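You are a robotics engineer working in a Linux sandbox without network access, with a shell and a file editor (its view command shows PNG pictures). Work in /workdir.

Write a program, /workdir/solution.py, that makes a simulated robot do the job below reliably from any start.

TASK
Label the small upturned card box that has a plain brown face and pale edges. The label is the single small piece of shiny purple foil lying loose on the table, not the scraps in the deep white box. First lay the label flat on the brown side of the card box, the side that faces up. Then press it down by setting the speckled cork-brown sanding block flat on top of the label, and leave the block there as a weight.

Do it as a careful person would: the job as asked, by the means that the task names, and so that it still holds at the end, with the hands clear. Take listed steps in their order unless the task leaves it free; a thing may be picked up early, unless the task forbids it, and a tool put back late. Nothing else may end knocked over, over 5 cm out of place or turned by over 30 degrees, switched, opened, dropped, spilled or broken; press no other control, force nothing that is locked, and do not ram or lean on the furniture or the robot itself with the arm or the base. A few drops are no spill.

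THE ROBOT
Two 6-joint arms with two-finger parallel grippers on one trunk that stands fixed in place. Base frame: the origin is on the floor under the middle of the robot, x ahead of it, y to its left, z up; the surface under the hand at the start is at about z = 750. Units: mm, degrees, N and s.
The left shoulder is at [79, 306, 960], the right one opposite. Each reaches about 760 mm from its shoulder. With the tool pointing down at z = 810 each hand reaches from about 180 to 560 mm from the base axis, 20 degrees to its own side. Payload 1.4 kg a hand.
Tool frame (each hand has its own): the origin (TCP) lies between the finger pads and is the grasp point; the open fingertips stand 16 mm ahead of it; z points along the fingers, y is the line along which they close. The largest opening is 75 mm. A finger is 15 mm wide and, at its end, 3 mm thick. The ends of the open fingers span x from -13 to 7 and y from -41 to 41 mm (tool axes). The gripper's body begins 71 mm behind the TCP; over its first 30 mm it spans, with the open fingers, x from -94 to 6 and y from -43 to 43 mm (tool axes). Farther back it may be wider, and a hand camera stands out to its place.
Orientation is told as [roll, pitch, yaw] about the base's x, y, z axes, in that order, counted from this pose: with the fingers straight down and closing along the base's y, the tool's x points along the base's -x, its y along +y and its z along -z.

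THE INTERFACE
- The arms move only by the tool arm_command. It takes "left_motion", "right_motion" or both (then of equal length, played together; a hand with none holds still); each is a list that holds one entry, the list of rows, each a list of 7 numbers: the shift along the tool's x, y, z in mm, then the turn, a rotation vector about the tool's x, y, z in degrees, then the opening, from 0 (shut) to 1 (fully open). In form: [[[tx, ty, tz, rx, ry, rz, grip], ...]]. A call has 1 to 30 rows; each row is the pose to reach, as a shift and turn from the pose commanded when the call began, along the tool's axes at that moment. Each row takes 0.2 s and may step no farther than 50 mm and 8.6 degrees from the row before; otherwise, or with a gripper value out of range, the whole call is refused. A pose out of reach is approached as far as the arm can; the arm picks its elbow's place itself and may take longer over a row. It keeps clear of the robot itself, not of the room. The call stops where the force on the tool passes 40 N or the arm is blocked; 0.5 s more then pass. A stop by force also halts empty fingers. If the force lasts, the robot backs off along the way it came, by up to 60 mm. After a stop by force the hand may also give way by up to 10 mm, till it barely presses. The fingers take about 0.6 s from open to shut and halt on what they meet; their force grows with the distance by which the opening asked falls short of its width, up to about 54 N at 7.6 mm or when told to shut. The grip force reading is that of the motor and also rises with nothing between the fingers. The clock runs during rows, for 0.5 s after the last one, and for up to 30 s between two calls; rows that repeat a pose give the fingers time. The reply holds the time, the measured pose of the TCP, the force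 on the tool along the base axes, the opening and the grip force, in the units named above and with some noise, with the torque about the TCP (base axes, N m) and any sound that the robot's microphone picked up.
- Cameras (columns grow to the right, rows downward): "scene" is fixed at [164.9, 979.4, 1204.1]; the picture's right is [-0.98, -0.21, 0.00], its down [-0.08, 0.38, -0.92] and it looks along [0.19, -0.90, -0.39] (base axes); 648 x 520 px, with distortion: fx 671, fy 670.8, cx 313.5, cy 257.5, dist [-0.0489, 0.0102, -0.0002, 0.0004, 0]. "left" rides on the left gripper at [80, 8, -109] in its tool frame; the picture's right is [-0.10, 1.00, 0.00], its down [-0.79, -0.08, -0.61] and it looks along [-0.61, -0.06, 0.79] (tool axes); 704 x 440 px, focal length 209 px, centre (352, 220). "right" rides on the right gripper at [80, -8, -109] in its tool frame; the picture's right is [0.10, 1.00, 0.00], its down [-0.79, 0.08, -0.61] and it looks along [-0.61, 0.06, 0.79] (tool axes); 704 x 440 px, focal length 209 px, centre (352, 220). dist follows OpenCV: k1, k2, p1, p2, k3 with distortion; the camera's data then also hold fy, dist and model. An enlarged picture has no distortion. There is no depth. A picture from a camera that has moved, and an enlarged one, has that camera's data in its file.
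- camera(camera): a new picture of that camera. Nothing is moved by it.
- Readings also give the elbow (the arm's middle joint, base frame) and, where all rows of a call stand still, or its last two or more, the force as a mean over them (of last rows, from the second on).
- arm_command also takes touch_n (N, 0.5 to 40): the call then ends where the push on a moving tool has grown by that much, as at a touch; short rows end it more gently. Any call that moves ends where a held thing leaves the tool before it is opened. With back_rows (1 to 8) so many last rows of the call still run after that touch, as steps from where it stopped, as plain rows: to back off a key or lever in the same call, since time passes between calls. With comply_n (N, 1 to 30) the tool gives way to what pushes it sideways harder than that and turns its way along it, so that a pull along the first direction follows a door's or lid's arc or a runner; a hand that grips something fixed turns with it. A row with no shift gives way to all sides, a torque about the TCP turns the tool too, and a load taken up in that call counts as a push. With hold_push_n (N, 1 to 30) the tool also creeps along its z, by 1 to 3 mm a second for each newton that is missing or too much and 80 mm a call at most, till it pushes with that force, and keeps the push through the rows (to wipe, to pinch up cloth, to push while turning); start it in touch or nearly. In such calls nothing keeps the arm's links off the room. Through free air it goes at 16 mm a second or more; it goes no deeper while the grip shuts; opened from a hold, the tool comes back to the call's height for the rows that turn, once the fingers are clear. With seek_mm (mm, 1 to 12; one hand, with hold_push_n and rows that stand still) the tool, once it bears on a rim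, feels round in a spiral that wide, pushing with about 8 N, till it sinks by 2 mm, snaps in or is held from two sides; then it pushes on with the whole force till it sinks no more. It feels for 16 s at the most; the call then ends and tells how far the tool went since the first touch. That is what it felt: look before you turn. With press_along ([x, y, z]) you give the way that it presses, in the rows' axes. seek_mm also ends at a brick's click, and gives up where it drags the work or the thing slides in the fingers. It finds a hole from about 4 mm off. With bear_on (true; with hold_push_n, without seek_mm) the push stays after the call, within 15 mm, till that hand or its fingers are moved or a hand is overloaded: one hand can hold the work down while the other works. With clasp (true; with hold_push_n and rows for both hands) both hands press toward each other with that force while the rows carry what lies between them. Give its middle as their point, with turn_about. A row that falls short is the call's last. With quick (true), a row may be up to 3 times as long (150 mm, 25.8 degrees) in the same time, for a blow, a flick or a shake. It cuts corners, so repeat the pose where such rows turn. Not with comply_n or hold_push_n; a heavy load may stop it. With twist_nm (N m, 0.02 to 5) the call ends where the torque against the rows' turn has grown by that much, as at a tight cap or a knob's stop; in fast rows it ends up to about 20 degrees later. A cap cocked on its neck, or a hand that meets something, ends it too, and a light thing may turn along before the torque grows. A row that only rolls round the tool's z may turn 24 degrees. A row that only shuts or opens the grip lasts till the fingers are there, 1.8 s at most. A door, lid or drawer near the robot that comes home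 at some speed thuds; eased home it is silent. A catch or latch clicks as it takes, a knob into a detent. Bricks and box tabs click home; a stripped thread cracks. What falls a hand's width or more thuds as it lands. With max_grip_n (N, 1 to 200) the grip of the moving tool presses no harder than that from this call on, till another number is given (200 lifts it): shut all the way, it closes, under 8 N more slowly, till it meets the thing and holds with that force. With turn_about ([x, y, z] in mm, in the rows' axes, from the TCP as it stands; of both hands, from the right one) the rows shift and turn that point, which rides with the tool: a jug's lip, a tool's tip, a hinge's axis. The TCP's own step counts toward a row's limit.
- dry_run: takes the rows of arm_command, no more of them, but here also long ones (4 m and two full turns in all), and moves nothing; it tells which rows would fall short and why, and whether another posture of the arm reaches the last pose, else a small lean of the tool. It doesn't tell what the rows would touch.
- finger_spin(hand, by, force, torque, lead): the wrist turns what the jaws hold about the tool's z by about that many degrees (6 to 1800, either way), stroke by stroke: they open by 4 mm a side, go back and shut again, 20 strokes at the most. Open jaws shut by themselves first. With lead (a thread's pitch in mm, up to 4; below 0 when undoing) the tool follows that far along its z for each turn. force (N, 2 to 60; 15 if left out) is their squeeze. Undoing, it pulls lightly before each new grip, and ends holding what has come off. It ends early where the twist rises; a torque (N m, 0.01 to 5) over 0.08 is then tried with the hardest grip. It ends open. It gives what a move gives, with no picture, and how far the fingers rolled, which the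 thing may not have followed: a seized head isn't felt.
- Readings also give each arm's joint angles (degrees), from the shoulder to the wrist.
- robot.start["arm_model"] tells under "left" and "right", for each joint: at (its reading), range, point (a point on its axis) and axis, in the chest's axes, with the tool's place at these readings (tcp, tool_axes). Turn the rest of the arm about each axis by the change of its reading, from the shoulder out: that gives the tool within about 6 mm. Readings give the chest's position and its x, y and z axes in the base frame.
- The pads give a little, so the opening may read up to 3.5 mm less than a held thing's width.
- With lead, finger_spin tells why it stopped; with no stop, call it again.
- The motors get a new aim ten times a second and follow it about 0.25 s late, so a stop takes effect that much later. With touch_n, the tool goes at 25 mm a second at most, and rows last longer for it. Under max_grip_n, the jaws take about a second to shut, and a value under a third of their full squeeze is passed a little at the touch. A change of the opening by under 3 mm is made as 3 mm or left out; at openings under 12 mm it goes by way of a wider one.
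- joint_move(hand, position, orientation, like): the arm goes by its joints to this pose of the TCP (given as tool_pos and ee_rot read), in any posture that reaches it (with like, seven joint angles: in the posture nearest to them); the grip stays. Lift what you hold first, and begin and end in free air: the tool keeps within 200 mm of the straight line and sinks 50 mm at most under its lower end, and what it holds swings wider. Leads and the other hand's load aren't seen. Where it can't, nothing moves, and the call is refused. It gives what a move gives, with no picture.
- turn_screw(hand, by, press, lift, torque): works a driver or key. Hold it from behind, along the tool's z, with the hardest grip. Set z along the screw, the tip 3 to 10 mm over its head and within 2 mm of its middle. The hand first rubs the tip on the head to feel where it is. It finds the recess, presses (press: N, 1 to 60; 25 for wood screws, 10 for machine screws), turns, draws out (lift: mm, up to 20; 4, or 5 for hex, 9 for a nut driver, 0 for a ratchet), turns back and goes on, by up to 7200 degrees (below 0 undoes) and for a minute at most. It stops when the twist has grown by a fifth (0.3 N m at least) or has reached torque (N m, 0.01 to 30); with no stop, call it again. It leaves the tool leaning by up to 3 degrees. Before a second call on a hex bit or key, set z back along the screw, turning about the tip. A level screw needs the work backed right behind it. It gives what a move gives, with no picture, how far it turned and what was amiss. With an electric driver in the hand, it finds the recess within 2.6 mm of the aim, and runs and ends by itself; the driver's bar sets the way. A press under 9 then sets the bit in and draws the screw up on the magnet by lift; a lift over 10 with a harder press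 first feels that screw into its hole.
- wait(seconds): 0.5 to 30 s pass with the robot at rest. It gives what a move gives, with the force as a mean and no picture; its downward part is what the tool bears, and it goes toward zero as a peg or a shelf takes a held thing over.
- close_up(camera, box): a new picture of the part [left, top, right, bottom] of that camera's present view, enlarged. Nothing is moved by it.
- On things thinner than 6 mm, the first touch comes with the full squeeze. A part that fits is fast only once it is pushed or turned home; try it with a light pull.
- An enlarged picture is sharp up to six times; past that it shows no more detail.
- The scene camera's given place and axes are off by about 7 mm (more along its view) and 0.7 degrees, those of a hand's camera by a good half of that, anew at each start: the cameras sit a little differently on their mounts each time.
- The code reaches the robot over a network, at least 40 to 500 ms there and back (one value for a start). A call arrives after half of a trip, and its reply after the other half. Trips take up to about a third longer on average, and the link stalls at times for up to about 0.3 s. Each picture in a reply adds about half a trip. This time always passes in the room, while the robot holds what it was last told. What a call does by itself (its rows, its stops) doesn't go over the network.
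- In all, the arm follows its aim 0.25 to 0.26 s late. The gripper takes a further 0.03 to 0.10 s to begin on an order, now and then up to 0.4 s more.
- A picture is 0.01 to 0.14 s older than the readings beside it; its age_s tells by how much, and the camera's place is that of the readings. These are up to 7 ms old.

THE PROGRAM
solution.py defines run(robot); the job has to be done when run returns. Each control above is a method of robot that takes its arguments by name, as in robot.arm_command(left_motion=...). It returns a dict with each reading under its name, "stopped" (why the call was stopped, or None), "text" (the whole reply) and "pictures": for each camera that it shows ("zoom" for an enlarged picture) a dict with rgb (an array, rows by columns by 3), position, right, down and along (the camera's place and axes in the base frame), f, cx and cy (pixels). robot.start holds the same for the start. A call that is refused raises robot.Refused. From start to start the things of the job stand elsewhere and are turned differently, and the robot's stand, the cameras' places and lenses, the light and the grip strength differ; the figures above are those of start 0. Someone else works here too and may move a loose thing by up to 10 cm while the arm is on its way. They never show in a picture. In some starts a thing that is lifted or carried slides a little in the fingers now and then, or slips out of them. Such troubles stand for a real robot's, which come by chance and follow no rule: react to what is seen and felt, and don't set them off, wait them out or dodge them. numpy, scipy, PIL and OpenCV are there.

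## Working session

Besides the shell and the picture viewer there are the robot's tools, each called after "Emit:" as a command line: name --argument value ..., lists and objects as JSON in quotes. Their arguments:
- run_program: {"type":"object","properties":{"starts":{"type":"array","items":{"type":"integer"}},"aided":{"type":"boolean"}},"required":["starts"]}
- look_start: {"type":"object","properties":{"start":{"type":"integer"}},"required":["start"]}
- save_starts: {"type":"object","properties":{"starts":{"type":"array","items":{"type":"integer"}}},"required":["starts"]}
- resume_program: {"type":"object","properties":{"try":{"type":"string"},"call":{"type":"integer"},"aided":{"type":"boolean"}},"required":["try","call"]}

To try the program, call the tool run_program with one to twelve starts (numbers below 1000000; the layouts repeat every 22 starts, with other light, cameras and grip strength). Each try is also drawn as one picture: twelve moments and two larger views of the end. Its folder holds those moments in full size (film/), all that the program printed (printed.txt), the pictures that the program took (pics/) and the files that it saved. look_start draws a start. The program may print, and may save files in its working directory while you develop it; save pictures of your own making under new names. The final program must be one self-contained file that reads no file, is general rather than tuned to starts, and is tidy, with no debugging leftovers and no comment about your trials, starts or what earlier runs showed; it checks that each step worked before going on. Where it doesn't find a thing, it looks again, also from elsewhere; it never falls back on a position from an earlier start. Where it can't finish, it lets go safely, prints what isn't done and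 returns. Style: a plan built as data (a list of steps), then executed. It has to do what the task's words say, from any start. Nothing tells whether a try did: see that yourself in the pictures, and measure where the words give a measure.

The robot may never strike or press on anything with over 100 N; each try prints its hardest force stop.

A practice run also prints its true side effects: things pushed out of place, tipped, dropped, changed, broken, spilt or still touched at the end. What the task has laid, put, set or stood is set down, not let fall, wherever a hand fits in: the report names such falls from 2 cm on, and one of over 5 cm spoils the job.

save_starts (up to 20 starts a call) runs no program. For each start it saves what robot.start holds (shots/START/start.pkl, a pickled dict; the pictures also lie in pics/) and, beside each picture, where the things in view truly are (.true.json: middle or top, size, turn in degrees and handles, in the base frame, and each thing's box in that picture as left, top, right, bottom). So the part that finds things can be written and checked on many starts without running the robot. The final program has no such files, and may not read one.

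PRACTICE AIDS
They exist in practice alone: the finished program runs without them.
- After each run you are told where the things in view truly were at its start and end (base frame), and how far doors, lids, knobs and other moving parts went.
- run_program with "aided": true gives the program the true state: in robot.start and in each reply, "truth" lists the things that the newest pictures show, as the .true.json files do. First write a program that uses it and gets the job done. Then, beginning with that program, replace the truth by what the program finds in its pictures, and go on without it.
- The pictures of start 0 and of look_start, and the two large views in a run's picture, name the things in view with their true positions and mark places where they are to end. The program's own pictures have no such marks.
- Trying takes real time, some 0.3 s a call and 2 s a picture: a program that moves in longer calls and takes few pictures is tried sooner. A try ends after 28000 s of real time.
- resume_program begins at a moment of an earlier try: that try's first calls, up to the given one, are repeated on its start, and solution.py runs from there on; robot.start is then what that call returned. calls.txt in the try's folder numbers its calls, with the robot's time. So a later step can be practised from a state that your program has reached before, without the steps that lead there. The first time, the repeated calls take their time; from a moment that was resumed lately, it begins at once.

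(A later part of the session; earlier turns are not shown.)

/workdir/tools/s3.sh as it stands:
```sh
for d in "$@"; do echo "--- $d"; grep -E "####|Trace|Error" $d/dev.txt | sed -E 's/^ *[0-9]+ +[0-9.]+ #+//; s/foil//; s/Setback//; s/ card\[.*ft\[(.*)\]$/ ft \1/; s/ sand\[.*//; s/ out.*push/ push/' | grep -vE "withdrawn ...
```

Emit:
run_program --starts '[74,80,82,85,81,88]' --aided true

```text
start 74: the program ran to its end; ended at 313 s after 199 calls; force stops 0; side effects: none; picture: runs/053_start74/film.png
truly, at the start (base frame, mm): offcut of foil middle [425.0, 205.0, 754.0], its own corners [[383.0, 211.0, 761.0], [406.0, 169.0, 754.0], [467.0, 200.0, 756.0], [442.0, 241.0, 760.0]], 100% lying open; upturned card box middle [437.0, 332.0, 784.0], turned -3.0 degrees; sanding block middle [432.0, 104.0, 765.0], turned 85.0 degrees; free end of the tape middle [383.0, -178.0, 828.0], slid to 0.0 (shut 0.0, open 45.0); wooden box middle [419.0, 630.0, 846.0], turned 159.0 degrees; swivel lid middle [423.0, 646.0, 851.0], turned to -0.0 degrees (shut 0.0, open 135.0); swivel lid middle [356.0, 662.0, 810.0], turned to -0.0 degrees (shut 0.0, open 135.0); wooden box middle [357.0, 678.0, 809.0], turned 169.0 degrees; tape roll middle [467.0, -176.0, 808.0], turned to 0.0 degrees (shut 0.0, open 360.0); swivel lid middle [358.0, 696.0, 809.0], turned to 0.0 degrees (shut 0.0, open 135.0); red tape dispenser middle [455.0, -176.0, 798.0], turned -89.0 degrees; wooden box middle [460.0, 677.0, 823.0], turned -70.0 degrees; wooden box middle [359.0, 712.0, 809.0], turned 173.0 degrees; swivel lid middle [390.0, 721.0, 827.0], turned to -0.0 degrees (shut 0.0, open 135.0); wooden box middle [406.0, 723.0, 827.0], turned -82.0 degrees; swivel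 lid middle [598.0, 343.0, 780.0], turned to 128.7 degrees (shut 0.0, open 135.0)
truly, at the end (base frame, mm): upturned card box middle [437.0, 332.0, 784.0], turned -3.0 degrees; sanding block middle [435.0, 325.0, 834.0], turned 88.0 degrees; free end of the tape middle [383.0, -178.0, 828.0], slid to 0.0 (shut 0.0, open 45.0); red gift box lid middle [436.0, -366.0, 783.0], turned -93.0 degrees; small patterned box middle [432.0, -247.0, 758.0], turned -92.0 degrees; tape roll middle [467.0, -176.0, 808.0], turned to 0.0 degrees (shut 0.0, open 360.0); red tape dispenser middle [455.0, -176.0, 798.0], turned -89.0 degrees; offcut of foil middle [611.0, -316.0, 933.0], its own corners [[572.0, -277.0, 920.0], [599.0, -371.0, 932.0], [652.0, -355.0, 946.0], [626.0, -263.0, 927.0]], 100% lying open; lattice lid middle [465.0, -569.0, 784.0], turned to -0.0 degrees (shut 0.0, open 100.0); lattice incense box middle [465.0, -568.0, 765.0], turned -5.0 degrees; wooden pot middle [540.0, 188.0, 758.0], turned -50.0 degrees; swivel lid middle [598.0, 343.0, 780.0], turned to 128.7 degrees (shut 0.0, open 135.0); ball of spoilt foil middle [649.0, -352.0, 910.0], turned -27.0 degrees; offcut of foil middle [653.0, -385.0, 932.0], its own corners [[603.0, -369.0, 933.0], [619.0, -421.0, 938.0], [703.0, -399.0, 938.0], [687.0, -348.0, 932.0]], 100% lying open; wooden pot middle [598.0, 278.0, 761.0], turned -80.0 degrees; wooden box middle [600.0, 255.0, 763.0], turned -86.0 degrees
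truly, parts that move: free end of the tape slides from 0 (shut) to 45 (open) mm: 0 at the start, 0 to 0 on the way, 0 at the end; swivel lid turns from 0 (shut) to 135 (open) degrees: -0 at the start, -0 to -0 on the way, -0 at the end; swivel lid turns from 0 (shut) to 135 (open) degrees: -0 at the start, -0 to -0 on the way, -0 at the end; tape roll turns from 0 (shut) to 360 (open) degrees: 0 at the start, 0 to 0 on the way, 0 at the end; swivel lid turns from 0 (shut) to 135 (open) degrees: 0 at the start, 0 to 0 on the way, 0 at the end; swivel lid turns from 0 (shut) to 135 (open) degrees: -0 at the start, -0 to -0 on the way, -0 at the end; swivel lid turns from 0 (shut) to 135 (open) degrees: 128.7 at the start, 128.7 to 128.7 on the way, 128.7 at the end; swivel lid turns from 0 (shut) to 135 (open) degrees: -0 at the start, -0 to -0 on the way, -0 at the end
pick up the label: the fingertips slid over the label
pick up the label: the fingertips slid over the label
Done: the label lies on the box, under the sanding block.

start 80: the program ran to its end; ended at 123 s after 73 calls; force stops 0; side effects: none; picture: runs/053_start80/film.png
truly, at the start (base frame, mm): offcut of foil middle [375.0, 155.0, 754.0], its own corners [[333.0, 161.0, 761.0], [356.0, 119.0, 754.0], [417.0, 150.0, 756.0], [392.0, 191.0, 760.0]], 100% lying open; upturned card box middle [335.0, 264.0, 784.0], turned 93.0 degrees; sanding block middle [349.0, -8.0, 765.0], turned -86.0 degrees; free end of the tape middle [333.0, -228.0, 828.0], slid to 0.0 (shut 0.0, open 45.0); tape roll middle [417.0, -226.0, 808.0], turned to 0.0 degrees (shut 0.0, open 360.0); red tape dispenser middle [405.0, -226.0, 798.0], turned -88.0 degrees; swivel lid middle [547.0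, 293.0, 780.0], turned to 128.7 degrees (shut 0.0, open 135.0); wooden pot middle [490.0, 138.0, 758.0], turned -50.0 degrees; small patterned box middle [382.0, -297.0, 758.0], turned -92.0 degrees; wooden box middle [369.0, 580.0, 846.0], turned 159.0 degrees; wooden pot middle [548.0, 228.0, 761.0], turned -80.0 degrees; wooden box middle [550.0, 205.0, 763.0], turned -86.0 degrees; swivel lid middle [373.0, 596.0, 851.0], turned to -0.0 degrees (shut 0.0, open 135.0); ball of spoilt foil middle [549.0, -306.0, 910.0], turned 98.0 degrees; swivel lid middle [306.0, 612.0, 810.0], turned to -0.0 degrees (shut 0.0, open 135.0); wooden pot middle [636.0, -50.0, 783.0], turned 123.0 degrees
truly, at the end (base frame, mm): upturned card box middle [335.0, 264.0, 784.0], turned 93.0 degrees; sanding block middle [322.0, 266.0, 834.0], turned 11.0 degrees; free end of the tape middle [333.0, -228.0, 828.0], slid to 0.0 (shut 0.0, open 45.0); red gift box lid middle [386.0, -416.0, 783.0], turned -93.0 degrees; small patterned box middle [382.0, -297.0, 758.0], turned -92.0 degrees; tape roll middle [417.0, -226.0, 808.0], turned to 0.0 degrees (shut 0.0, open 360.0); red tape dispenser middle [405.0, -226.0, 798.0], turned -88.0 degrees; wooden box middle [369.0, 580.0, 846.0], turned 159.0 degrees; swivel lid middle [373.0, 596.0, 851.0], turned to -0.0 degrees (shut 0.0, open 135.0); swivel lid middle [547.0, 293.0, 780.0], turned to 128.7 degrees (shut 0.0, open 135.0); swivel lid middle [340.0, 671.0, 827.0], turned to -0.0 degrees (shut 0.0, open 135.0); lattice lid middle [415.0, -618.0, 784.0], turned to -0.0 degrees (shut 0.0, open 100.0); wooden pot middle [490.0, 138.0, 758.0], turned -50.0 degrees; ribbon reel middle [583.0, -318.0, 774.0], turned -90.0 degrees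; wooden pot middle [548.0, 228.0, 761.0], turned -80.0 degrees; swivel lid middle [497.0, 606.0, 866.0], turned to -0.0 degrees (shut 0.0, open 135.0)
truly, parts that move: free end of the tape slides from 0 (shut) to 45 (open) mm: 0 at the start, 0 to 0 on the way, 0 at the end; tape roll turns from 0 (shut) to 360 (open) degrees: 0 at the start, 0 to 0 on the way, 0 at the end; swivel lid turns from 0 (shut) to 135 (open) degrees: 128.7 at the start, 128.7 to 128.7 on the way, 128.7 at the end; swivel lid turns from 0 (shut) to 135 (open) degrees: -0 at the start, -0 to -0 on the way, -0 at the end; swivel lid turns from 0 (shut) to 135 (open) degrees: -0 at the start, -0 to -0 on the way, -0 at the end; swivel lid turns from 0 (shut) to 135 (open) degrees: 128.7 at the start, -0 to 128.7 on the way, -0 at the end; swivel lid turns from 0 (shut) to 135 (open) degrees: -0 at the start, -0 to -0 on the way, -0 at the end; lattice lid turns from 0 (shut) to 100 (open) degrees: -0 at the start, -0 to -0 on the way, -0 at the end
pick up the block: the sanding block has gone from under the hand
Done: the label lies on the box, under the sanding block.

start 82: the program ran to its end; ended at 206 s after 118 calls; force stops 0; side effects: none; picture: runs/053_start82/film.png
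truly, at the start (base frame, mm): offcut of foil middle [375.0, 55.0, 754.0], its own corners [[333.0, 61.0, 761.0], [356.0, 19.0, 754.0], [417.0, 50.0, 756.0], [392.0, 91.0, 760.0]], 100% lying open; upturned card box middle [416.0, 275.0, 784.0], turned -45.0 degrees; sanding block middle [457.0, -143.0, 765.0], turned 174.0 degrees; wooden pot middle [490.0, 38.0, 758.0], turned -50.0 degrees; swivel lid middle [547.0, 193.0, 780.0], turned to 128.7 degrees (shut 0.0, open 135.0); free end of the tape middle [333.0, -328.0, 828.0], slid to 0.0 (shut 0.0, open 45.0); wooden pot middle [548.0, 128.0, 761.0], turned -80.0 degrees; wooden box middle [550.0, 105.0, 763.0], turned -86.0 degrees; wooden box middle [369.0, 480.0, 846.0], turned 159.0 degrees; tape roll middle [417.0, -326.0, 808.0], turned to 0.0 degrees (shut 0.0, open 360.0); swivel lid middle [373.0, 496.0, 851.0], turned to -0.0 degrees (shut 0.0, open 135.0); red tape dispenser middle [405.0, -326.0, 798.0], turned -89.0 degrees; swivel lid middle [306.0, 512.0, 810.0], turned to -0.0 degrees (shut 0.0, open 135.0); wooden pot lid middle [607.0, -138.0, 782.0], turned -108.0 degrees; wooden box middle [307.0, 528.0, 809.0], turned 169.0 degrees; wooden pot middle [605.0, -159.0, 779.0], turned -115.0 degrees
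truly, at the end (base frame, mm): upturned card box middle [417.0, 275.0, 784.0], turned -45.0 degrees; sanding block middle [414.0, 279.0, 834.0], turned -135.0 degrees; free end of the tape middle [333.0, -328.0, 828.0], slid to 0.0 (shut 0.0, open 45.0); wooden box middle [369.0, 480.0, 846.0], turned 159.0 degrees; tape roll middle [417.0, -326.0, 808.0], turned to 0.0 degrees (shut 0.0, open 360.0); swivel lid middle [373.0, 496.0, 851.0], turned to -0.0 degrees (shut 0.0, open 135.0); swivel lid middle [306.0, 512.0, 810.0], turned to -0.0 degrees (shut 0.0, open 135.0); red tape dispenser middle [405.0, -326.0, 798.0], turned -89.0 degrees; small patterned box middle [382.0, -397.0, 758.0], turned -92.0 degrees; wooden box middle [307.0, 528.0, 809.0], turned 169.0 degrees; swivel lid middle [308.0, 546.0, 809.0], turned to 0.0 degrees (shut 0.0, open 135.0); wooden box middle [309.0, 562.0, 809.0], turned 173.0 degrees; wooden box middle [410.0, 527.0, 823.0], turned -70.0 degrees; swivel lid middle [340.0, 571.0, 827.0], turned to -0.0 degrees (shut 0.0, open 135.0); red gift box lid middle [386.0, -516.0, 783.0], turned -93.0 degrees; wooden box middle [356.0, 573.0, 827.0], turned -82.0 degrees
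truly, parts that move: swivel lid turns from 0 (shut) to 135 (open) degrees: 128.7 at the start, 128.7 to 128.7 on the way, 128.7 at the end; free end of the tape slides from 0 (shut) to 45 (open) mm: 0 at the start, 0 to 0 on the way, 0 at the end; tape roll turns from 0 (shut) to 360 (open) degrees: 0 at the start, 0 to 0 on the way, 0 at the end; swivel lid turns from 0 (shut) to 135 (open) degrees: -0 at the start, -0 to -0 on the way, -0 at the end; swivel lid turns from 0 (shut) to 135 (open) degrees: -0 at the start, -0 to -0 on the way, -0 at the end; swivel lid turns from 0 (shut) to 135 (open) degrees: 128.7 at the start, -0 to 128.7 on the way, 128.7 at the end; swivel lid turns from 0 (shut) to 135 (open) degrees: -0 at the start, -0 to -0 on the way, -0 at the end; swivel lid turns from 0 (shut) to 135 (open) degrees: 0 at the start, 0 to 0 on the way, 0 at the end
pick up the block: the left arm was stopped: stopped in row 4 (left hand): the held thing left the tool; the commanded pose is now the measured one
recover: the sanding block is not in the hand
Done: the label lies on the box, under the sanding block.

start 85: the program ran to its end; ended at 130 s after 72 calls; force stops 0; side effects: none; picture: runs/053_start85/film.png
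truly, at the start (base frame, mm): offcut of foil middle [375.0, 155.0, 754.0], its own corners [[333.0, 161.0, 761.0], [356.0, 119.0, 754.0], [417.0, 150.0, 756.0], [392.0, 191.0, 760.0]], 100% lying open; upturned card box middle [401.0, 424.0, 784.0], turned 161.0 degrees; sanding block middle [327.0, -25.0, 765.0], turned 159.0 degrees; wooden box middle [369.0, 580.0, 846.0], turned 159.0 degrees; swivel lid middle [373.0, 596.0, 851.0], turned to -0.0 degrees (shut 0.0, open 135.0); swivel lid middle [306.0, 612.0, 810.0], turned to -0.0 degrees (shut 0.0, open 135.0); wooden box middle [410.0, 627.0, 823.0], turned -70.0 degrees; wooden box middle [307.0, 628.0, 809.0], turned 169.0 degrees; swivel lid middle [497.0, 606.0, 866.0], turned to -0.0 degrees (shut 0.0, open 135.0); swivel lid middle [547.0, 293.0, 780.0], turned to 128.7 degrees (shut 0.0, open 135.0); wooden box middle [497.0, 606.0, 849.0], turned -157.0 degrees; swivel lid middle [308.0, 646.0, 809.0], turned to 0.0 degrees (shut 0.0, open 135.0); swivel lid middle [340.0, 671.0, 827.0], turned to -0.0 degrees (shut 0.0, open 135.0); swivel lid middle [493.0, 603.0, 785.0], turned to 0.0 degrees (shut 0.0, open 135.0); wooden box middle [309.0, 662.0, 809.0], turned 173.0 degrees; wooden pot middle [490.0, 138.0, 758.0], turned -50.0 degrees
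truly, at the end (base frame, mm): upturned card box middle [401.0, 424.0, 784.0], turned 161.0 degrees; sanding block middle [406.0, 426.0, 834.0], turned -96.0 degrees; free end of the tape middle [333.0, -228.0, 828.0], slid to 0.0 (shut 0.0, open 45.0); red gift box lid middle [386.0, -416.0, 783.0], turned -93.0 degrees; small patterned box middle [382.0, -297.0, 758.0], turned -92.0 degrees; tape roll middle [417.0, -226.0, 808.0], turned to 0.0 degrees (shut 0.0, open 360.0); red tape dispenser middle [405.0, -226.0, 798.0], turned -88.0 degrees; ball of spoilt foil middle [526.0, -340.0, 903.0], turned -58.0 degrees; wooden box middle [369.0, 580.0, 846.0], turned 159.0 degrees; ball of spoilt foil middle [549.0, -306.0, 910.0], turned 98.0 degrees; ball of spoilt foil middle [547.0, -394.0, 911.0], turned -74.0 degrees; swivel lid middle [373.0, 596.0, 851.0], turned to -0.0 degrees (shut 0.0, open 135.0); offcut of foil middle [562.0, -366.0, 933.0], its own corners [[522.0, -327.0, 920.0], [549.0, -421.0, 932.0], [602.0, -405.0, 946.0], [576.0, -313.0, 927.0]], 100% lying open; pressed wad of spoilt foil middle [547.0, -395.0, 871.0], turned 158.0 degrees; ball of spoilt foil middle [570.0, -353.0, 911.0], turned -168.0 degrees; pressed wad of spoilt foil middle [571.0, -349.0, 871.0], turned 96.0 degrees
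truly, parts that move: swivel lid turns from 0 (shut) to 135 (open) degrees: -0 at the start, -0 to -0 on the way, -0 at the end; swivel lid turns from 0 (shut) to 135 (open) degrees: -0 at the start, -0 to -0 on the way, -0 at the end; swivel lid turns from 0 (shut) to 135 (open) degrees: -0 at the start, -0 to -0 on the way, -0 at the end; swivel lid turns from 0 (shut) to 135 (open) degrees: 128.7 at the start, 128.7 to 128.7 on the way, 128.7 at the end; swivel lid turns from 0 (shut) to 135 (open) degrees: 0 at the start, 0 to 0 on the way, 0 at the end; swivel lid turns from 0 (shut) to 135 (open) degrees: -0 at the start, -0 to -0 on the way, -0 at the end; swivel lid turns from 0 (shut) to 135 (open) degrees: 0 at the start, 0 to 0 on the way, 0 at the end; free end of the tape slides from 0 (shut) to 45 (open) mm: 0 at the start, 0 to 0 on the way, 0 at the end
Done: the label lies on the box, under the sanding block.

start 81: the program ran to its end; ended at 195 s after 108 calls; force stops 0; side effects: none; picture: runs/053_start81/film.png
truly, at the start (base frame, mm): offcut of foil middle [375.0, 155.0, 754.0], its own corners [[333.0, 161.0, 761.0], [356.0, 119.0, 754.0], [417.0, 150.0, 756.0], [392.0, 191.0, 760.0]], 100% lying open; upturned card box middle [423.0, 387.0, 784.0], turned -43.0 degrees; sanding block middle [447.0, -29.0, 765.0], turned 63.0 degrees; free end of the tape middle [333.0, -228.0, 828.0], slid to 0.0 (shut 0.0, open 45.0); tape roll middle [417.0, -226.0, 808.0], turned to 0.0 degrees (shut 0.0, open 360.0); red tape dispenser middle [405.0, -226.0, 798.0], turned -89.0 degrees; wooden pot middle [490.0, 138.0, 758.0], turned -50.0 degrees; swivel lid middle [548.0, 293.0, 780.0], turned to 128.7 degrees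 (shut 0.0, open 135.0); wooden pot middle [548.0, 228.0, 761.0], turned -80.0 degrees; wooden box middle [550.0, 205.0, 763.0], turned -86.0 degrees; wooden box middle [369.0, 580.0, 846.0], turned 159.0 degrees; small patterned box middle [382.0, -297.0, 758.0], turned -92.0 degrees; swivel lid middle [373.0, 596.0, 851.0], turned to -0.0 degrees (shut 0.0, open 135.0); wooden pot lid middle [607.0, -38.0, 782.0], turned -108.0 degrees; wooden pot middle [599.0, -34.0, 762.0], turned 8.0 degrees; wooden pot middle [605.0, -59.0, 779.0], turned -115.0 degrees
truly, at the end (base frame, mm): upturned card box middle [423.0, 387.0, 784.0], turned -43.0 degrees; sanding block middle [426.0, 379.0, 834.0], turned 56.0 degrees; free end of the tape middle [333.0, -228.0, 828.0], slid to 0.0 (shut 0.0, open 45.0); red gift box lid middle [386.0, -416.0, 783.0], turned -93.0 degrees; small patterned box middle [382.0, -297.0, 758.0], turned -92.0 degrees; tape roll middle [417.0, -226.0, 808.0], turned to 0.0 degrees (shut 0.0, open 360.0); red tape dispenser middle [405.0, -226.0, 798.0], turned -89.0 degrees; wooden box middle [369.0, 580.0, 846.0], turned 159.0 degrees; swivel lid middle [373.0, 596.0, 851.0], turned to -0.0 degrees (shut 0.0, open 135.0); swivel lid middle [306.0, 612.0, 810.0], turned to -0.0 degrees (shut 0.0, open 135.0); wooden box middle [307.0, 628.0, 809.0], turned 169.0 degrees; swivel lid middle [548.0, 293.0, 780.0], turned to 128.7 degrees (shut 0.0, open 135.0); swivel lid middle [308.0, 646.0, 809.0], turned to 0.0 degrees (shut 0.0, open 135.0); wooden box middle [309.0, 662.0, 809.0], turned 173.0 degrees; wooden pot middle [490.0, 138.0, 758.0], turned -50.0 degrees; swivel lid middle [340.0, 671.0, 827.0], turned to -0.0 degrees (shut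 0.0, open 135.0)
truly, parts that move: free end of the tape slides from 0 (shut) to 45 (open) mm: 0 at the start, 0 to 0 on the way, 0 at the end; tape roll turns from 0 (shut) to 360 (open) degrees: 0 at the start, 0 to 0 on the way, 0 at the end; swivel lid turns from 0 (shut) to 135 (open) degrees: 128.7 at the start, 128.7 to 128.7 on the way, 128.7 at the end; swivel lid turns from 0 (shut) to 135 (open) degrees: -0 at the start, -0 to -0 on the way, -0 at the end; swivel lid turns from 0 (shut) to 135 (open) degrees: 128.7 at the start, -0 to 128.7 on the way, 128.7 at the end; swivel lid turns from 0 (shut) to 135 (open) degrees: -0 at the start, -0 to -0 on the way, -0 at the end; swivel lid turns from 0 (shut) to 135 (open) degrees: 0 at the start, 0 to 0 on the way, 0 at the end; swivel lid turns from 0 (shut) to 135 (open) degrees: 0 at the start, 0 to 0 on the way, 0 at the end
Done: the label lies on the box, under the sanding block.

start 88: the program ran to its end; ended at 134 s after 64 calls; force stops 0; side effects: none; picture: runs/053_start88/film.png
truly, at the start (base frame, mm): offcut of foil middle [325.0, 205.0, 754.0], its own corners [[283.0, 211.0, 761.0], [306.0, 169.0, 754.0], [367.0, 200.0, 756.0], [342.0, 241.0, 760.0]], 100% lying open; upturned card box middle [425.0, 447.0, 784.0], turned -60.0 degrees; sanding block middle [284.0, 40.0, 765.0], turned -77.0 degrees; free end of the tape middle [283.0, -178.0, 828.0], slid to 0.0 (shut 0.0, open 45.0); tape roll middle [367.0, -176.0, 808.0], turned to 0.0 degrees (shut 0.0, open 360.0); red tape dispenser middle [355.0, -176.0, 798.0], turned -88.0 degrees; wooden pot middle [440.0, 188.0, 758.0], turned -50.0 degrees; wooden box middle [319.0, 630.0, 846.0], turned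 159.0 degrees; swivel lid middle [323.0, 646.0, 851.0], turned to -0.0 degrees (shut 0.0, open 135.0); swivel lid middle [497.0, 343.0, 780.0], turned to 128.7 degrees (shut 0.0, open 135.0); wooden pot lid middle [557.0, 13.0, 782.0], turned -108.0 degrees; wooden pot middle [555.0, -9.0, 779.0], turned -115.0 degrees; wooden pot middle [549.0, 16.0, 762.0], turned 8.0 degrees; small patterned box middle [332.0, -247.0, 758.0], turned -92.0 degrees; wooden pot middle [498.0, 278.0, 761.0], turned -80.0 degrees; swivel lid middle [256.0, 662.0, 810.0], turned to -0.0 degrees (shut 0.0, open 135.0)
truly, at the end (base frame, mm): upturned card box middle [425.0, 447.0, 784.0], turned -60.0 degrees; sanding block middle [428.0, 451.0, 834.0], turned 44.0 degrees; red gift box lid middle [336.0, -366.0, 783.0], turned -93.0 degrees; free end of the tape middle [283.0, -178.0, 828.0], slid to 0.0 (shut 0.0, open 45.0); small patterned box middle [332.0, -247.0, 758.0], turned -92.0 degrees; tape roll middle [367.0, -176.0, 808.0], turned to 0.0 degrees (shut 0.0, open 360.0); ball of spoilt foil middle [499.0, -256.0, 910.0], turned 98.0 degrees; offcut of foil middle [512.0, -316.0, 933.0], its own corners [[472.0, -277.0, 920.0], [499.0, -371.0, 932.0], [552.0, -355.0, 946.0], [526.0, -263.0, 927.0]], 100% lying open; red tape dispenser middle [355.0, -176.0, 798.0], turned -88.0 degrees; swivel lid middle [497.0, 343.0, 780.0], turned to 128.7 degrees (shut 0.0, open 135.0); ball of spoilt foil middle [548.0, -243.0, 910.0], turned 51.0 degrees; wooden pot middle [440.0, 188.0, 758.0], turned -50.0 degrees; lattice lid middle [365.0, -568.0, 784.0], turned to -0.0 degrees (shut 0.0, open 100.0); wooden box middle [319.0, 630.0, 846.0], turned 159.0 degrees; wooden pot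 middle [498.0, 278.0, 761.0], turned -80.0 degrees; wooden box middle [500.0, 255.0, 763.0], turned -86.0 degrees
truly, parts that move: free end of the tape slides from 0 (shut) to 45 (open) mm: 0 at the start, 0 to 0 on the way, 0 at the end; tape roll turns from 0 (shut) to 360 (open) degrees: 0 at the start, 0 to 0 on the way, 0 at the end; swivel lid turns from 0 (shut) to 135 (open) degrees: -0 at the start, -0 to -0 on the way, -0 at the end; swivel lid turns from 0 (shut) to 135 (open) degrees: 128.7 at the start, 128.7 to 128.7 on the way, 128.7 at the end; swivel lid turns from 0 (shut) to 135 (open) degrees: -0 at the start, -0 to -0 on the way, -0 at the end; swivel lid turns from 0 (shut) to 135 (open) degrees: -0 at the start, -0 to -0 on the way, -0 at the end; swivel lid turns from 0 (shut) to 135 (open) degrees: 0 at the start, 0 to 0 on the way, 0 at the end; swivel lid turns from 0 (shut) to 135 (open) degrees: 0 at the start, 0 to 0 on the way, 0 at the end
Done: the label lies on the box, under the sanding block.
```

```bash
cd /workdir && sh tools/s3.sh runs/053_* | grep -v "DOWN.*push\(4\|14\)"
```

```text
--- runs/053_start74
 DOWN c1 [ 21.8  24.9] h9 push5 F6 p0 rel-50
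 SHUT w0.0 [416, 201, 753] L66/66 W48/47 y28 z[0, 5, 5, 9] o1.00
!!!!! pick up the label ('the fingertips slid over the label') [426, 208, 753] L65/66 W48/47 y28 z[0
 DOWN c1 [ 17.8  25.4] h10 push5 F7 p0 rel-51
 SHUT w0.0 [419, 204, 753] L65/65 W48/47 y28 z[0, 2, 2, 7] o1.00
!!!!! pick up the label ('the fingertips slid over the label') [423, 208, 753] L67/66 W47/47 y26 z[2
 DOWN c1 [ 17.8  22.5] h8 push5 F8 p0 rel-45
 SHUT w1.4 [423, 209, 753] L49/51 W49/45 y29 z[0, 5, 7, 14] o0.82
 LETGO [441, 330, 822] L52/52 W48/45 y85 z[0, 2, 7, 12] o0.80
 lay  [440, 325, 822] L52/53 W49/45 y86 z[0, 3, 5, 10] o0.85 
 END t313 [438, 329, 819] L67/60 W50/49 y85 z[0, 0, 0, 0] o1.00 ft 819.0, 849.0
--- runs/053_start80
 DOWN c1 [ 4.2  4.8] h5 push5 F8 p0 rel13
 SHUT w1.2 [370, 149, 759] L62/51 W43/48 y28 z[0, 12, 22, 22] o0.96
 LETGO [326, 260, 829] L59/51 W43/49 y3 z[0, 12, 25, 27] o0.96
 DOWN c1 [  0.8  16.9] h17 push7 F6 p0 rel-32
 lay  [323, 263, 822] L64/66 W49/48 y7 z[4, 0, 6, 10] o1.00 
!!!!! pick up the block ('the sanding block has gone from under the hand') [323, 263, 822] L64/66 W4
 END t123 [323, 263, 819] L70/68 W49/50 y7 z[0, 0, 0, 0] o1.00 ft 819.0, 849.0
--- runs/053_start81
 DOWN c3 [  0.3  11.1] h6 push5 F7 p0 rel5
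 SHUT w1.0 [381, 161, 758] L56/65 W48/43 y31 z[12, 17, 0, 14] o0.99
 LETGO [428, 391, 825] L60/66 W48/44 y51 z[9, 13, 0, 13] o1.00
 DOWN c3 [-4.  18.8] h11 push7 F6 p0 rel-15
 lay  [428, 385, 821] L68/69 W49/49 y57 z[3, 2, 0, 1] o1.00 
 END t195 [428, 385, 819] L69/70 W51/49 y57 z[0, 0, 0, 0] o1.00 ft 819.0, 849.0
--- runs/053_start82
 DOWN c3 [-0.6  2.5] h5 push5 F5 p0 rel16
 SHUT w1.0 [380, 59, 754] L57/69 W48/43 y32 z[7, 1, 0, 11] o1.00
 LETGO [416, 283, 822] L59/69 W48/43 y41 z[0, 1, 0, 8] o1.00
 DOWN c3 [-2.4 17.4] h13 push7 F6 p0 rel1
 lay  [414, 275, 821] L67/68 W48/49 y45 z[3, 2, 2, 0] o1.00 
!!!!! pick up the block ('the left arm was stopped: stopped in row 4 (left hand): the held thing lef
 END t206 [414, 275, 819] L69/69 W50/50 y46 z[0, 0, 0, 0] o1.00 ft 819.0, 849.0
--- runs/053_start85
 DOWN c3 [ 3.2  5.2] h4 push5 F6 p0 rel2
 SHUT w1.2 [381, 159, 753] L58/65 W48/39 y36 z[0, 9, 11, 10] o1.00
 LETGO [404, 432, 822] L61/65 W48/40 y81 z[0, 9, 11, 9] o1.00
 DOWN c3 [-0.8 19.9] h12 push7 F8 p0 rel3
 lay  [406, 427, 822] L67/63 W49/47 y85 z[0, 7, 12, 2] o1.00 
 END t130 [407, 427, 819] L67/70 W49/49 y85 z[0, 0, 0, 0] o1.00 ft 819.0, 849.0
--- runs/053_start88
 DOWN c3 [ 2.2  6.5] h5 push5 F8 p0 rel-5
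 SHUT w2.4 [326, 211, 753] L52/66 W49/39 y26 z[0, 4, 7, 0] o0.96
 LETGO [433, 453, 822] L52/66 W49/37 y37 z[0, 4, 8, 0] o0.98
 DOWN c3 [-0.2 16.6] h2 push7 F6 p3 rel-38
 lay  [431, 448, 820] L53/68 W49/42 y38 z[2, 6, 2, 0] o1.00 
 END t134 [431, 448, 819] L53/69 W50/42 y39 z[0, 0, 0, 0] o1.00 ft 819.0, 849.0
```

```bash
cd /workdir; cat runs/*/printed.txt | grep -v "^Done" | sed -E 's/\[[^]]*\]//g; s/row [0-9]+/row N/; s/[0-9]+/N/g' | grep -E "^(pick|lay|set|bring|smooth|find|have|take|recover|The|Not)" | cut -c1-130 | sort | uniq -c | sort -rn | head -40; ls runs | wc -l
```

```text
     32 pick up the label: the fingertips slid over the label
     26 bring the block within reach: there is no free place on the table for the sanding block
     24 pick up the label: the right arm cannot get near 
     18 pick up the block: the sanding block has gone from under the hand
     13 take the hands clear: the left arm cannot get near 
     13 set the block on the label: row N steps farther than a row can; nothing moved
     13 bring the block within reach: the sanding block is not where it seemed to be
     12 smooth the label out: the hand does not come to rest over the label
     10 lay the label on the box: the left hand cannot bring the label to 
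     10 bring the block within reach: the right arm cannot get near 
      8 recover: the sanding block is not in the hand
      8 pick up the label: the label is not in the hand
      8 bring the label within reach: the right arm cannot get near 
      7 bring the block within reach: the sanding block has gone from under the hand
      6 pick up the block: the left arm was stopped: stopped in row N (left hand): the held thing left the tool; the commanded pose is now
      6 Not done: pick up the label; lay the label on the box
      4 pick up the label: the left arm was stopped: stopped in row N (left hand): the held thing left the tool; the commanded pose is now
      4 pick up the block: the left hand cannot get at the sanding block
      4 lay the label on the box: the label is not in the hand
      4 Not done: bring the block within reach; pick up the block; set the block on the label; take the hands clear
      3 take the hand clear: the left arm cannot get near 
      3 smooth the label out: the left arm fell short of a pose
      3 pick up the label: the label has gone from under the hand
      2 take the hand clear: the right arm cannot get near 
      2 smooth the label out: the label has gone from under the hand
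      2 set the block on the label: the left hand did not touch down at the height of N
      2 recover: the label is not in the hand
      2 find the card box: the right arm cannot get near 
      2 bring the label within reach: the label is not in the hand
      2 bring the block within reach: the check afterwards failed
      2 Not done: pick up the label; lay the label on the box; smooth the label out; bring the block within reach; pick up the block; set 
      1 taken
      1 take the hand clear: row N steps farther than a row can; nothing moved
      1 smooth the label out: the left arm was stopped: left hand out of reach, approached as far as the arm can
      1 set the block on the label: the left arm was stopped: stopped in row N (left hand): the held thing left the tool; the commanded po
      1 set the block on the label: the left arm cannot get near 
      1 set the block on the label: the card box is not where it seemed to be
      1 pick up the block: the fingers met something beside the sanding block
      1 lay the label on the box: the left arm was stopped: stopped in row N (left hand): the held thing left the tool; the commanded pose
      1 lay the label on the box: the check afterwards failed
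212
```

Emit:
run_program --starts '[200,201,202,203,204,205,206,207,208,209,210,211]' --aided true

```text
start 200: the program ran to its end; ended at 316 s after 120 calls; force stops 0; side effects: none; picture: runs/054_start200/film.png
truly, at the start (base frame, mm): offcut of foil middle [375.0, 155.0, 754.0], its own corners [[333.0, 161.0, 761.0], [356.0, 119.0, 754.0], [417.0, 150.0, 756.0], [392.0, 191.0, 760.0]], 100% lying open; upturned card box middle [433.0, 331.0, 784.0], turned 101.0 degrees; sanding block middle [450.0, -41.0, 765.0], turned -135.0 degrees; free end of the tape middle [333.0, -228.0, 828.0], slid to 0.0 (shut 0.0, open 45.0); tape roll middle [417.0, -226.0, 808.0], turned to 0.0 degrees (shut 0.0, open 360.0); red tape dispenser middle [405.0, -226.0, 798.0], turned -89.0 degrees; wooden pot middle [490.0, 138.0, 758.0], turned -50.0 degrees; swivel lid middle [548.0, 293.0, 780.0], turned to 128.7 degrees (shut 0.0, open 135.0); wooden pot middle [548.0, 228.0, 761.0], turned -80.0 degrees; wooden box middle [550.0, 205.0, 763.0], turned -86.0 degrees; wooden box middle [369.0, 580.0, 846.0], turned 159.0 degrees; small patterned box middle [382.0, -297.0, 758.0], turned -92.0 degrees; swivel lid middle [373.0, 596.0, 851.0], turned to -0.0 degrees (shut 0.0, open 135.0); swivel lid middle [306.0, 612.0, 810.0], turned to -0.0 degrees (shut 0.0, open 135.0); wooden pot lid middle [607.0, -38.0, 782.0], turned -108.0 degrees; wooden pot middle [605.0, -59.0, 779.0], turned -115.0 degrees
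truly, at the end (base frame, mm): offcut of foil middle [366.0, 166.0, 761.0], its own corners [[333.0, 189.0, 759.0], [361.0, 149.0, 750.0], [392.0, 137.0, 757.0], [390.0, 186.0, 758.0]], 71% lying open; upturned card box middle [433.0, 331.0, 784.0], turned 101.0 degrees; sanding block middle [450.0, -41.0, 765.0], turned -135.0 degrees; free end of the tape middle [333.0, -228.0, 828.0], slid to 0.0 (shut 0.0, open 45.0); red gift box lid middle [386.0, -416.0, 783.0], turned -93.0 degrees; small patterned box middle [382.0, -297.0, 758.0], turned -92.0 degrees; tape roll middle [417.0, -226.0, 808.0], turned to 0.0 degrees (shut 0.0, open 360.0); red tape dispenser middle [405.0, -226.0, 798.0], turned -89.0 degrees; ball of spoilt foil middle [526.0, -341.0, 903.0], turned -58.0 degrees; wooden box middle [369.0, 580.0, 846.0], turned 159.0 degrees; swivel lid middle [373.0, 596.0, 851.0], turned to -0.0 degrees (shut 0.0, open 135.0); ball of spoilt foil middle [549.0, -306.0, 910.0], turned 98.0 degrees; swivel lid middle [306.0, 612.0, 810.0], turned to -0.0 degrees (shut 0.0, open 135.0); offcut of foil middle [561.0, -366.0, 933.0], its own corners [[522.0, -327.0, 920.0], [549.0, -421.0, 932.0], [602.0, -405.0, 946.0], [576.0, -313.0, 927.0]], 100% lying open; ball of spoilt foil middle [570.0, -353.0, 911.0], turned -168.0 degrees; wooden box middle [307.0, 628.0, 809.0], turned 169.0 degrees
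truly, parts that move: free end of the tape slides from 0 (shut) to 45 (open) mm: 0 at the start, 0 to 0 on the way, 0 at the end; tape roll turns from 0 (shut) to 360 (open) degrees: 0 at the start, 0 to 0 on the way, 0 at the end; swivel lid turns from 0 (shut) to 135 (open) degrees: 128.7 at the start, 128.7 to 128.7 on the way, 128.7 at the end; swivel lid turns from 0 (shut) to 135 (open) degrees: -0 at the start, -0 to -0 on the way, -0 at the end; swivel lid turns from 0 (shut) to 135 (open) degrees: -0 at the start, -0 to -0 on the way, -0 at the end; swivel lid turns from 0 (shut) to 135 (open) degrees: 128.7 at the start, -0 to 128.7 on the way, 128.7 at the end; swivel lid turns from 0 (shut) to 135 (open) degrees: -0 at the start, -0 to -0 on the way, -0 at the end; swivel lid turns from 0 (shut) to 135 (open) degrees: 0 at the start, 0 to 0 on the way, 0 at the end
pick up the label: the left hand did not come to bear at the height of 751
pick up the label: the label has gone from under the hand
pick up the label: the label has gone from under the hand
pick up the label: the label has gone from under the hand
pick up the label: the label has gone from under the hand
pick up the label: the label has gone from under the hand
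pick up the label: the label has gone from under the hand
pick up the label: the label has gone from under the hand
pick up the label: the label has gone from under the hand
pick up the label: the label has gone from under the hand
pick up the label: the label has gone from under the hand
pick up the label: the label has gone from under the hand
pick up the label: the label has gone from under the hand
Not done: pick up the label; lay the label on the box; smooth the label out; bring the block within reach; pick up the block; set the block on the label; take the hands clear

start 201: the program ran to its end; ended at 235 s after 119 calls; force stops 0; side effects: none; picture: runs/054_start201/film.png
truly, at the start (base frame, mm): offcut of foil middle [425.0, 105.0, 754.0], its own corners [[383.0, 111.0, 761.0], [406.0, 69.0, 754.0], [467.0, 100.0, 756.0], [442.0, 141.0, 760.0]], 100% lying open; upturned card box middle [443.0, 364.0, 784.0], turned 34.0 degrees; sanding block middle [474.0, -93.0, 765.0], turned -74.0 degrees; wooden box middle [419.0, 530.0, 846.0], turned 159.0 degrees; swivel lid middle [423.0, 546.0, 851.0], turned to -0.0 degrees (shut 0.0, open 135.0); swivel lid middle [598.0, 243.0, 780.0], turned to 128.7 degrees (shut 0.0, open 135.0); swivel lid middle [356.0, 562.0, 810.0], turned to -0.0 degrees (shut 0.0, open 135.0); wooden box middle [460.0, 577.0, 823.0], turned -70.0 degrees; wooden box middle [357.0, 578.0, 809.0], turned 169.0 degrees; swivel lid middle [547.0, 556.0, 866.0], turned to -0.0 degrees (shut 0.0, open 135.0); free end of the tape middle [383.0, -278.0, 828.0], slid to 0.0 (shut 0.0, open 45.0); wooden pot middle [598.0, 178.0, 761.0], turned -80.0 degrees; wooden box middle [547.0, 556.0, 849.0],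 turned -157.0 degrees; swivel lid middle [358.0, 596.0, 809.0], turned to 0.0 degrees (shut 0.0, open 135.0); wooden box middle [600.0, 155.0, 763.0], turned -86.0 degrees; wooden pot middle [540.0, 88.0, 758.0], turned -50.0 degrees
truly, at the end (base frame, mm): upturned card box middle [443.0, 364.0, 784.0], turned 34.0 degrees; sanding block middle [446.0, 367.0, 834.0], turned -44.0 degrees; free end of the tape middle [383.0, -278.0, 828.0], slid to 0.0 (shut 0.0, open 45.0); tape roll middle [467.0, -276.0, 808.0], turned to 0.0 degrees (shut 0.0, open 360.0); small patterned box middle [432.0, -347.0, 758.0], turned -92.0 degrees; red tape dispenser middle [455.0, -276.0, 798.0], turned -89.0 degrees; wooden box middle [419.0, 530.0, 846.0], turned 159.0 degrees; red gift box lid middle [436.0, -466.0, 783.0], turned -93.0 degrees; swivel lid middle [356.0, 562.0, 810.0], turned to -0.0 degrees (shut 0.0, open 135.0); offcut of foil middle [611.0, -416.0, 933.0], its own corners [[572.0, -377.0, 920.0], [599.0, -471.0, 932.0], [652.0, -455.0, 946.0], [626.0, -363.0, 927.0]], 100% lying open; swivel lid middle [547.0, 556.0, 866.0], turned to -0.0 degrees (shut 0.0, open 135.0); wooden box middle [547.0, 556.0, 849.0], turned -157.0 degrees; ball of spoilt foil middle [616.0, -493.0, 910.0], turned 67.0 degrees; swivel lid middle [598.0, 243.0, 780.0], turned to 128.7 degrees (shut 0.0, open 135.0); swivel lid middle [544.0, 553.0, 785.0], turned to 0.0 degrees (shut 0.0, open 135.0); ribbon reel middle [633.0, -368.0, 774.0], turned -90.0 degrees
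truly, parts that move: swivel lid turns from 0 (shut) to 135 (open) degrees: -0 at the start, -0 to -0 on the way, -0 at the end; swivel lid turns from 0 (shut) to 135 (open) degrees: 128.7 at the start, 128.7 to 128.7 on the way, 128.7 at the end; swivel lid turns from 0 (shut) to 135 (open) degrees: -0 at the start, -0 to -0 on the way, -0 at the end; swivel lid turns from 0 (shut) to 135 (open) degrees: -0 at the start, -0 to -0 on the way, -0 at the end; free end of the tape slides from 0 (shut) to 45 (open) mm: 0 at the start, 0 to 0 on the way, 0 at the end; swivel lid turns from 0 (shut) to 135 (open) degrees: 0 at the start, 0 to 0 on the way, 0 at the end; tape roll turns from 0 (shut) to 360 (open) degrees: 0 at the start, 0 to 0 on the way, 0 at the end; swivel lid turns from 0 (shut) to 135 (open) degrees: -0 at the start, -0 to -0 on the way, -0 at the end
bring the block within reach: the sanding block has gone from under the hand
Done: the label lies on the box, under the sanding block.

start 202: the program ran to its end; ended at 116 s after 70 calls; force stops 0; side effects: none; picture: runs/054_start202/film.png
truly, at the start (base frame, mm): offcut of foil middle [325.0, 5.0, 754.0], its own corners [[283.0, 11.0, 761.0], [306.0, -31.0, 754.0], [367.0, 0.0, 756.0], [342.0, 41.0, 760.0]], 100% lying open; upturned card box middle [363.0, 238.0, 784.0], turned 142.0 degrees; sanding block middle [276.0, -87.0, 765.0], turned -80.0 degrees; wooden box middle [319.0, 430.0, 846.0], turned 159.0 degrees; wooden pot middle [440.0, -12.0, 758.0], turned -50.0 degrees; swivel lid middle [497.0, 143.0, 780.0], turned to 128.7 degrees (shut 0.0, open 135.0); swivel lid middle [323.0, 446.0, 851.0], turned to -0.0 degrees (shut 0.0, open 135.0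); swivel lid middle [447.0, 456.0, 866.0], turned to -0.0 degrees (shut 0.0, open 135.0); wooden box middle [447.0, 456.0, 849.0], turned -157.0 degrees; wooden box middle [360.0, 477.0, 823.0], turned -70.0 degrees; swivel lid middle [444.0, 453.0, 785.0], turned to 0.0 degrees (shut 0.0, open 135.0); swivel lid middle [538.0, 432.0, 833.0], turned to 0.0 degrees (shut 0.0, open 135.0); swivel lid middle [436.0, 490.0, 833.0], turned to -0.0 degrees (shut 0.0, open 135.0); wooden box middle [538.0, 432.0, 816.0], turned 178.0 degrees; wooden box middle [500.0, 55.0, 763.0], turned -86.0 degrees; wooden pot middle [498.0, 78.0, 761.0], turned -80.0 degrees
truly, at the end (base frame, mm): upturned card box middle [363.0, 238.0, 784.0], turned 142.0 degrees; sanding block middle [365.0, 250.0, 834.0], turned 54.0 degrees; free end of the tape middle [283.0, -378.0, 828.0], slid to 0.0 (shut 0.0, open 45.0); wooden box middle [319.0, 430.0, 846.0], turned 159.0 degrees; swivel lid middle [323.0, 446.0, 851.0], turned to -0.0 degrees (shut 0.0, open 135.0); tape roll middle [367.0, -376.0, 808.0], turned to 0.0 degrees (shut 0.0, open 360.0); swivel lid middle [256.0, 462.0, 810.0], turned to -0.0 degrees (shut 0.0, open 135.0); wooden box middle [257.0, 478.0, 809.0], turned 169.0 degrees; red tape dispenser middle [355.0, -376.0, 798.0], turned -89.0 degrees; swivel lid middle [258.0, 496.0, 809.0], turned to 0.0 degrees (shut 0.0, open 135.0); swivel lid middle [290.0, 521.0, 827.0], turned to -0.0 degrees (shut 0.0, open 135.0); wooden box middle [259.0, 512.0, 809.0], turned 173.0 degrees; wooden box middle [306.0, 523.0, 827.0], turned -82.0 degrees; small patterned box middle [332.0, -447.0, 758.0], turned -92.0 degrees; swivel lid middle [447.0, 456.0, 866.0], turned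 to -0.0 degrees (shut 0.0, open 135.0); swivel lid middle [311.0, 564.0, 881.0], turned to 0.0 degrees (shut 0.0, open 135.0)
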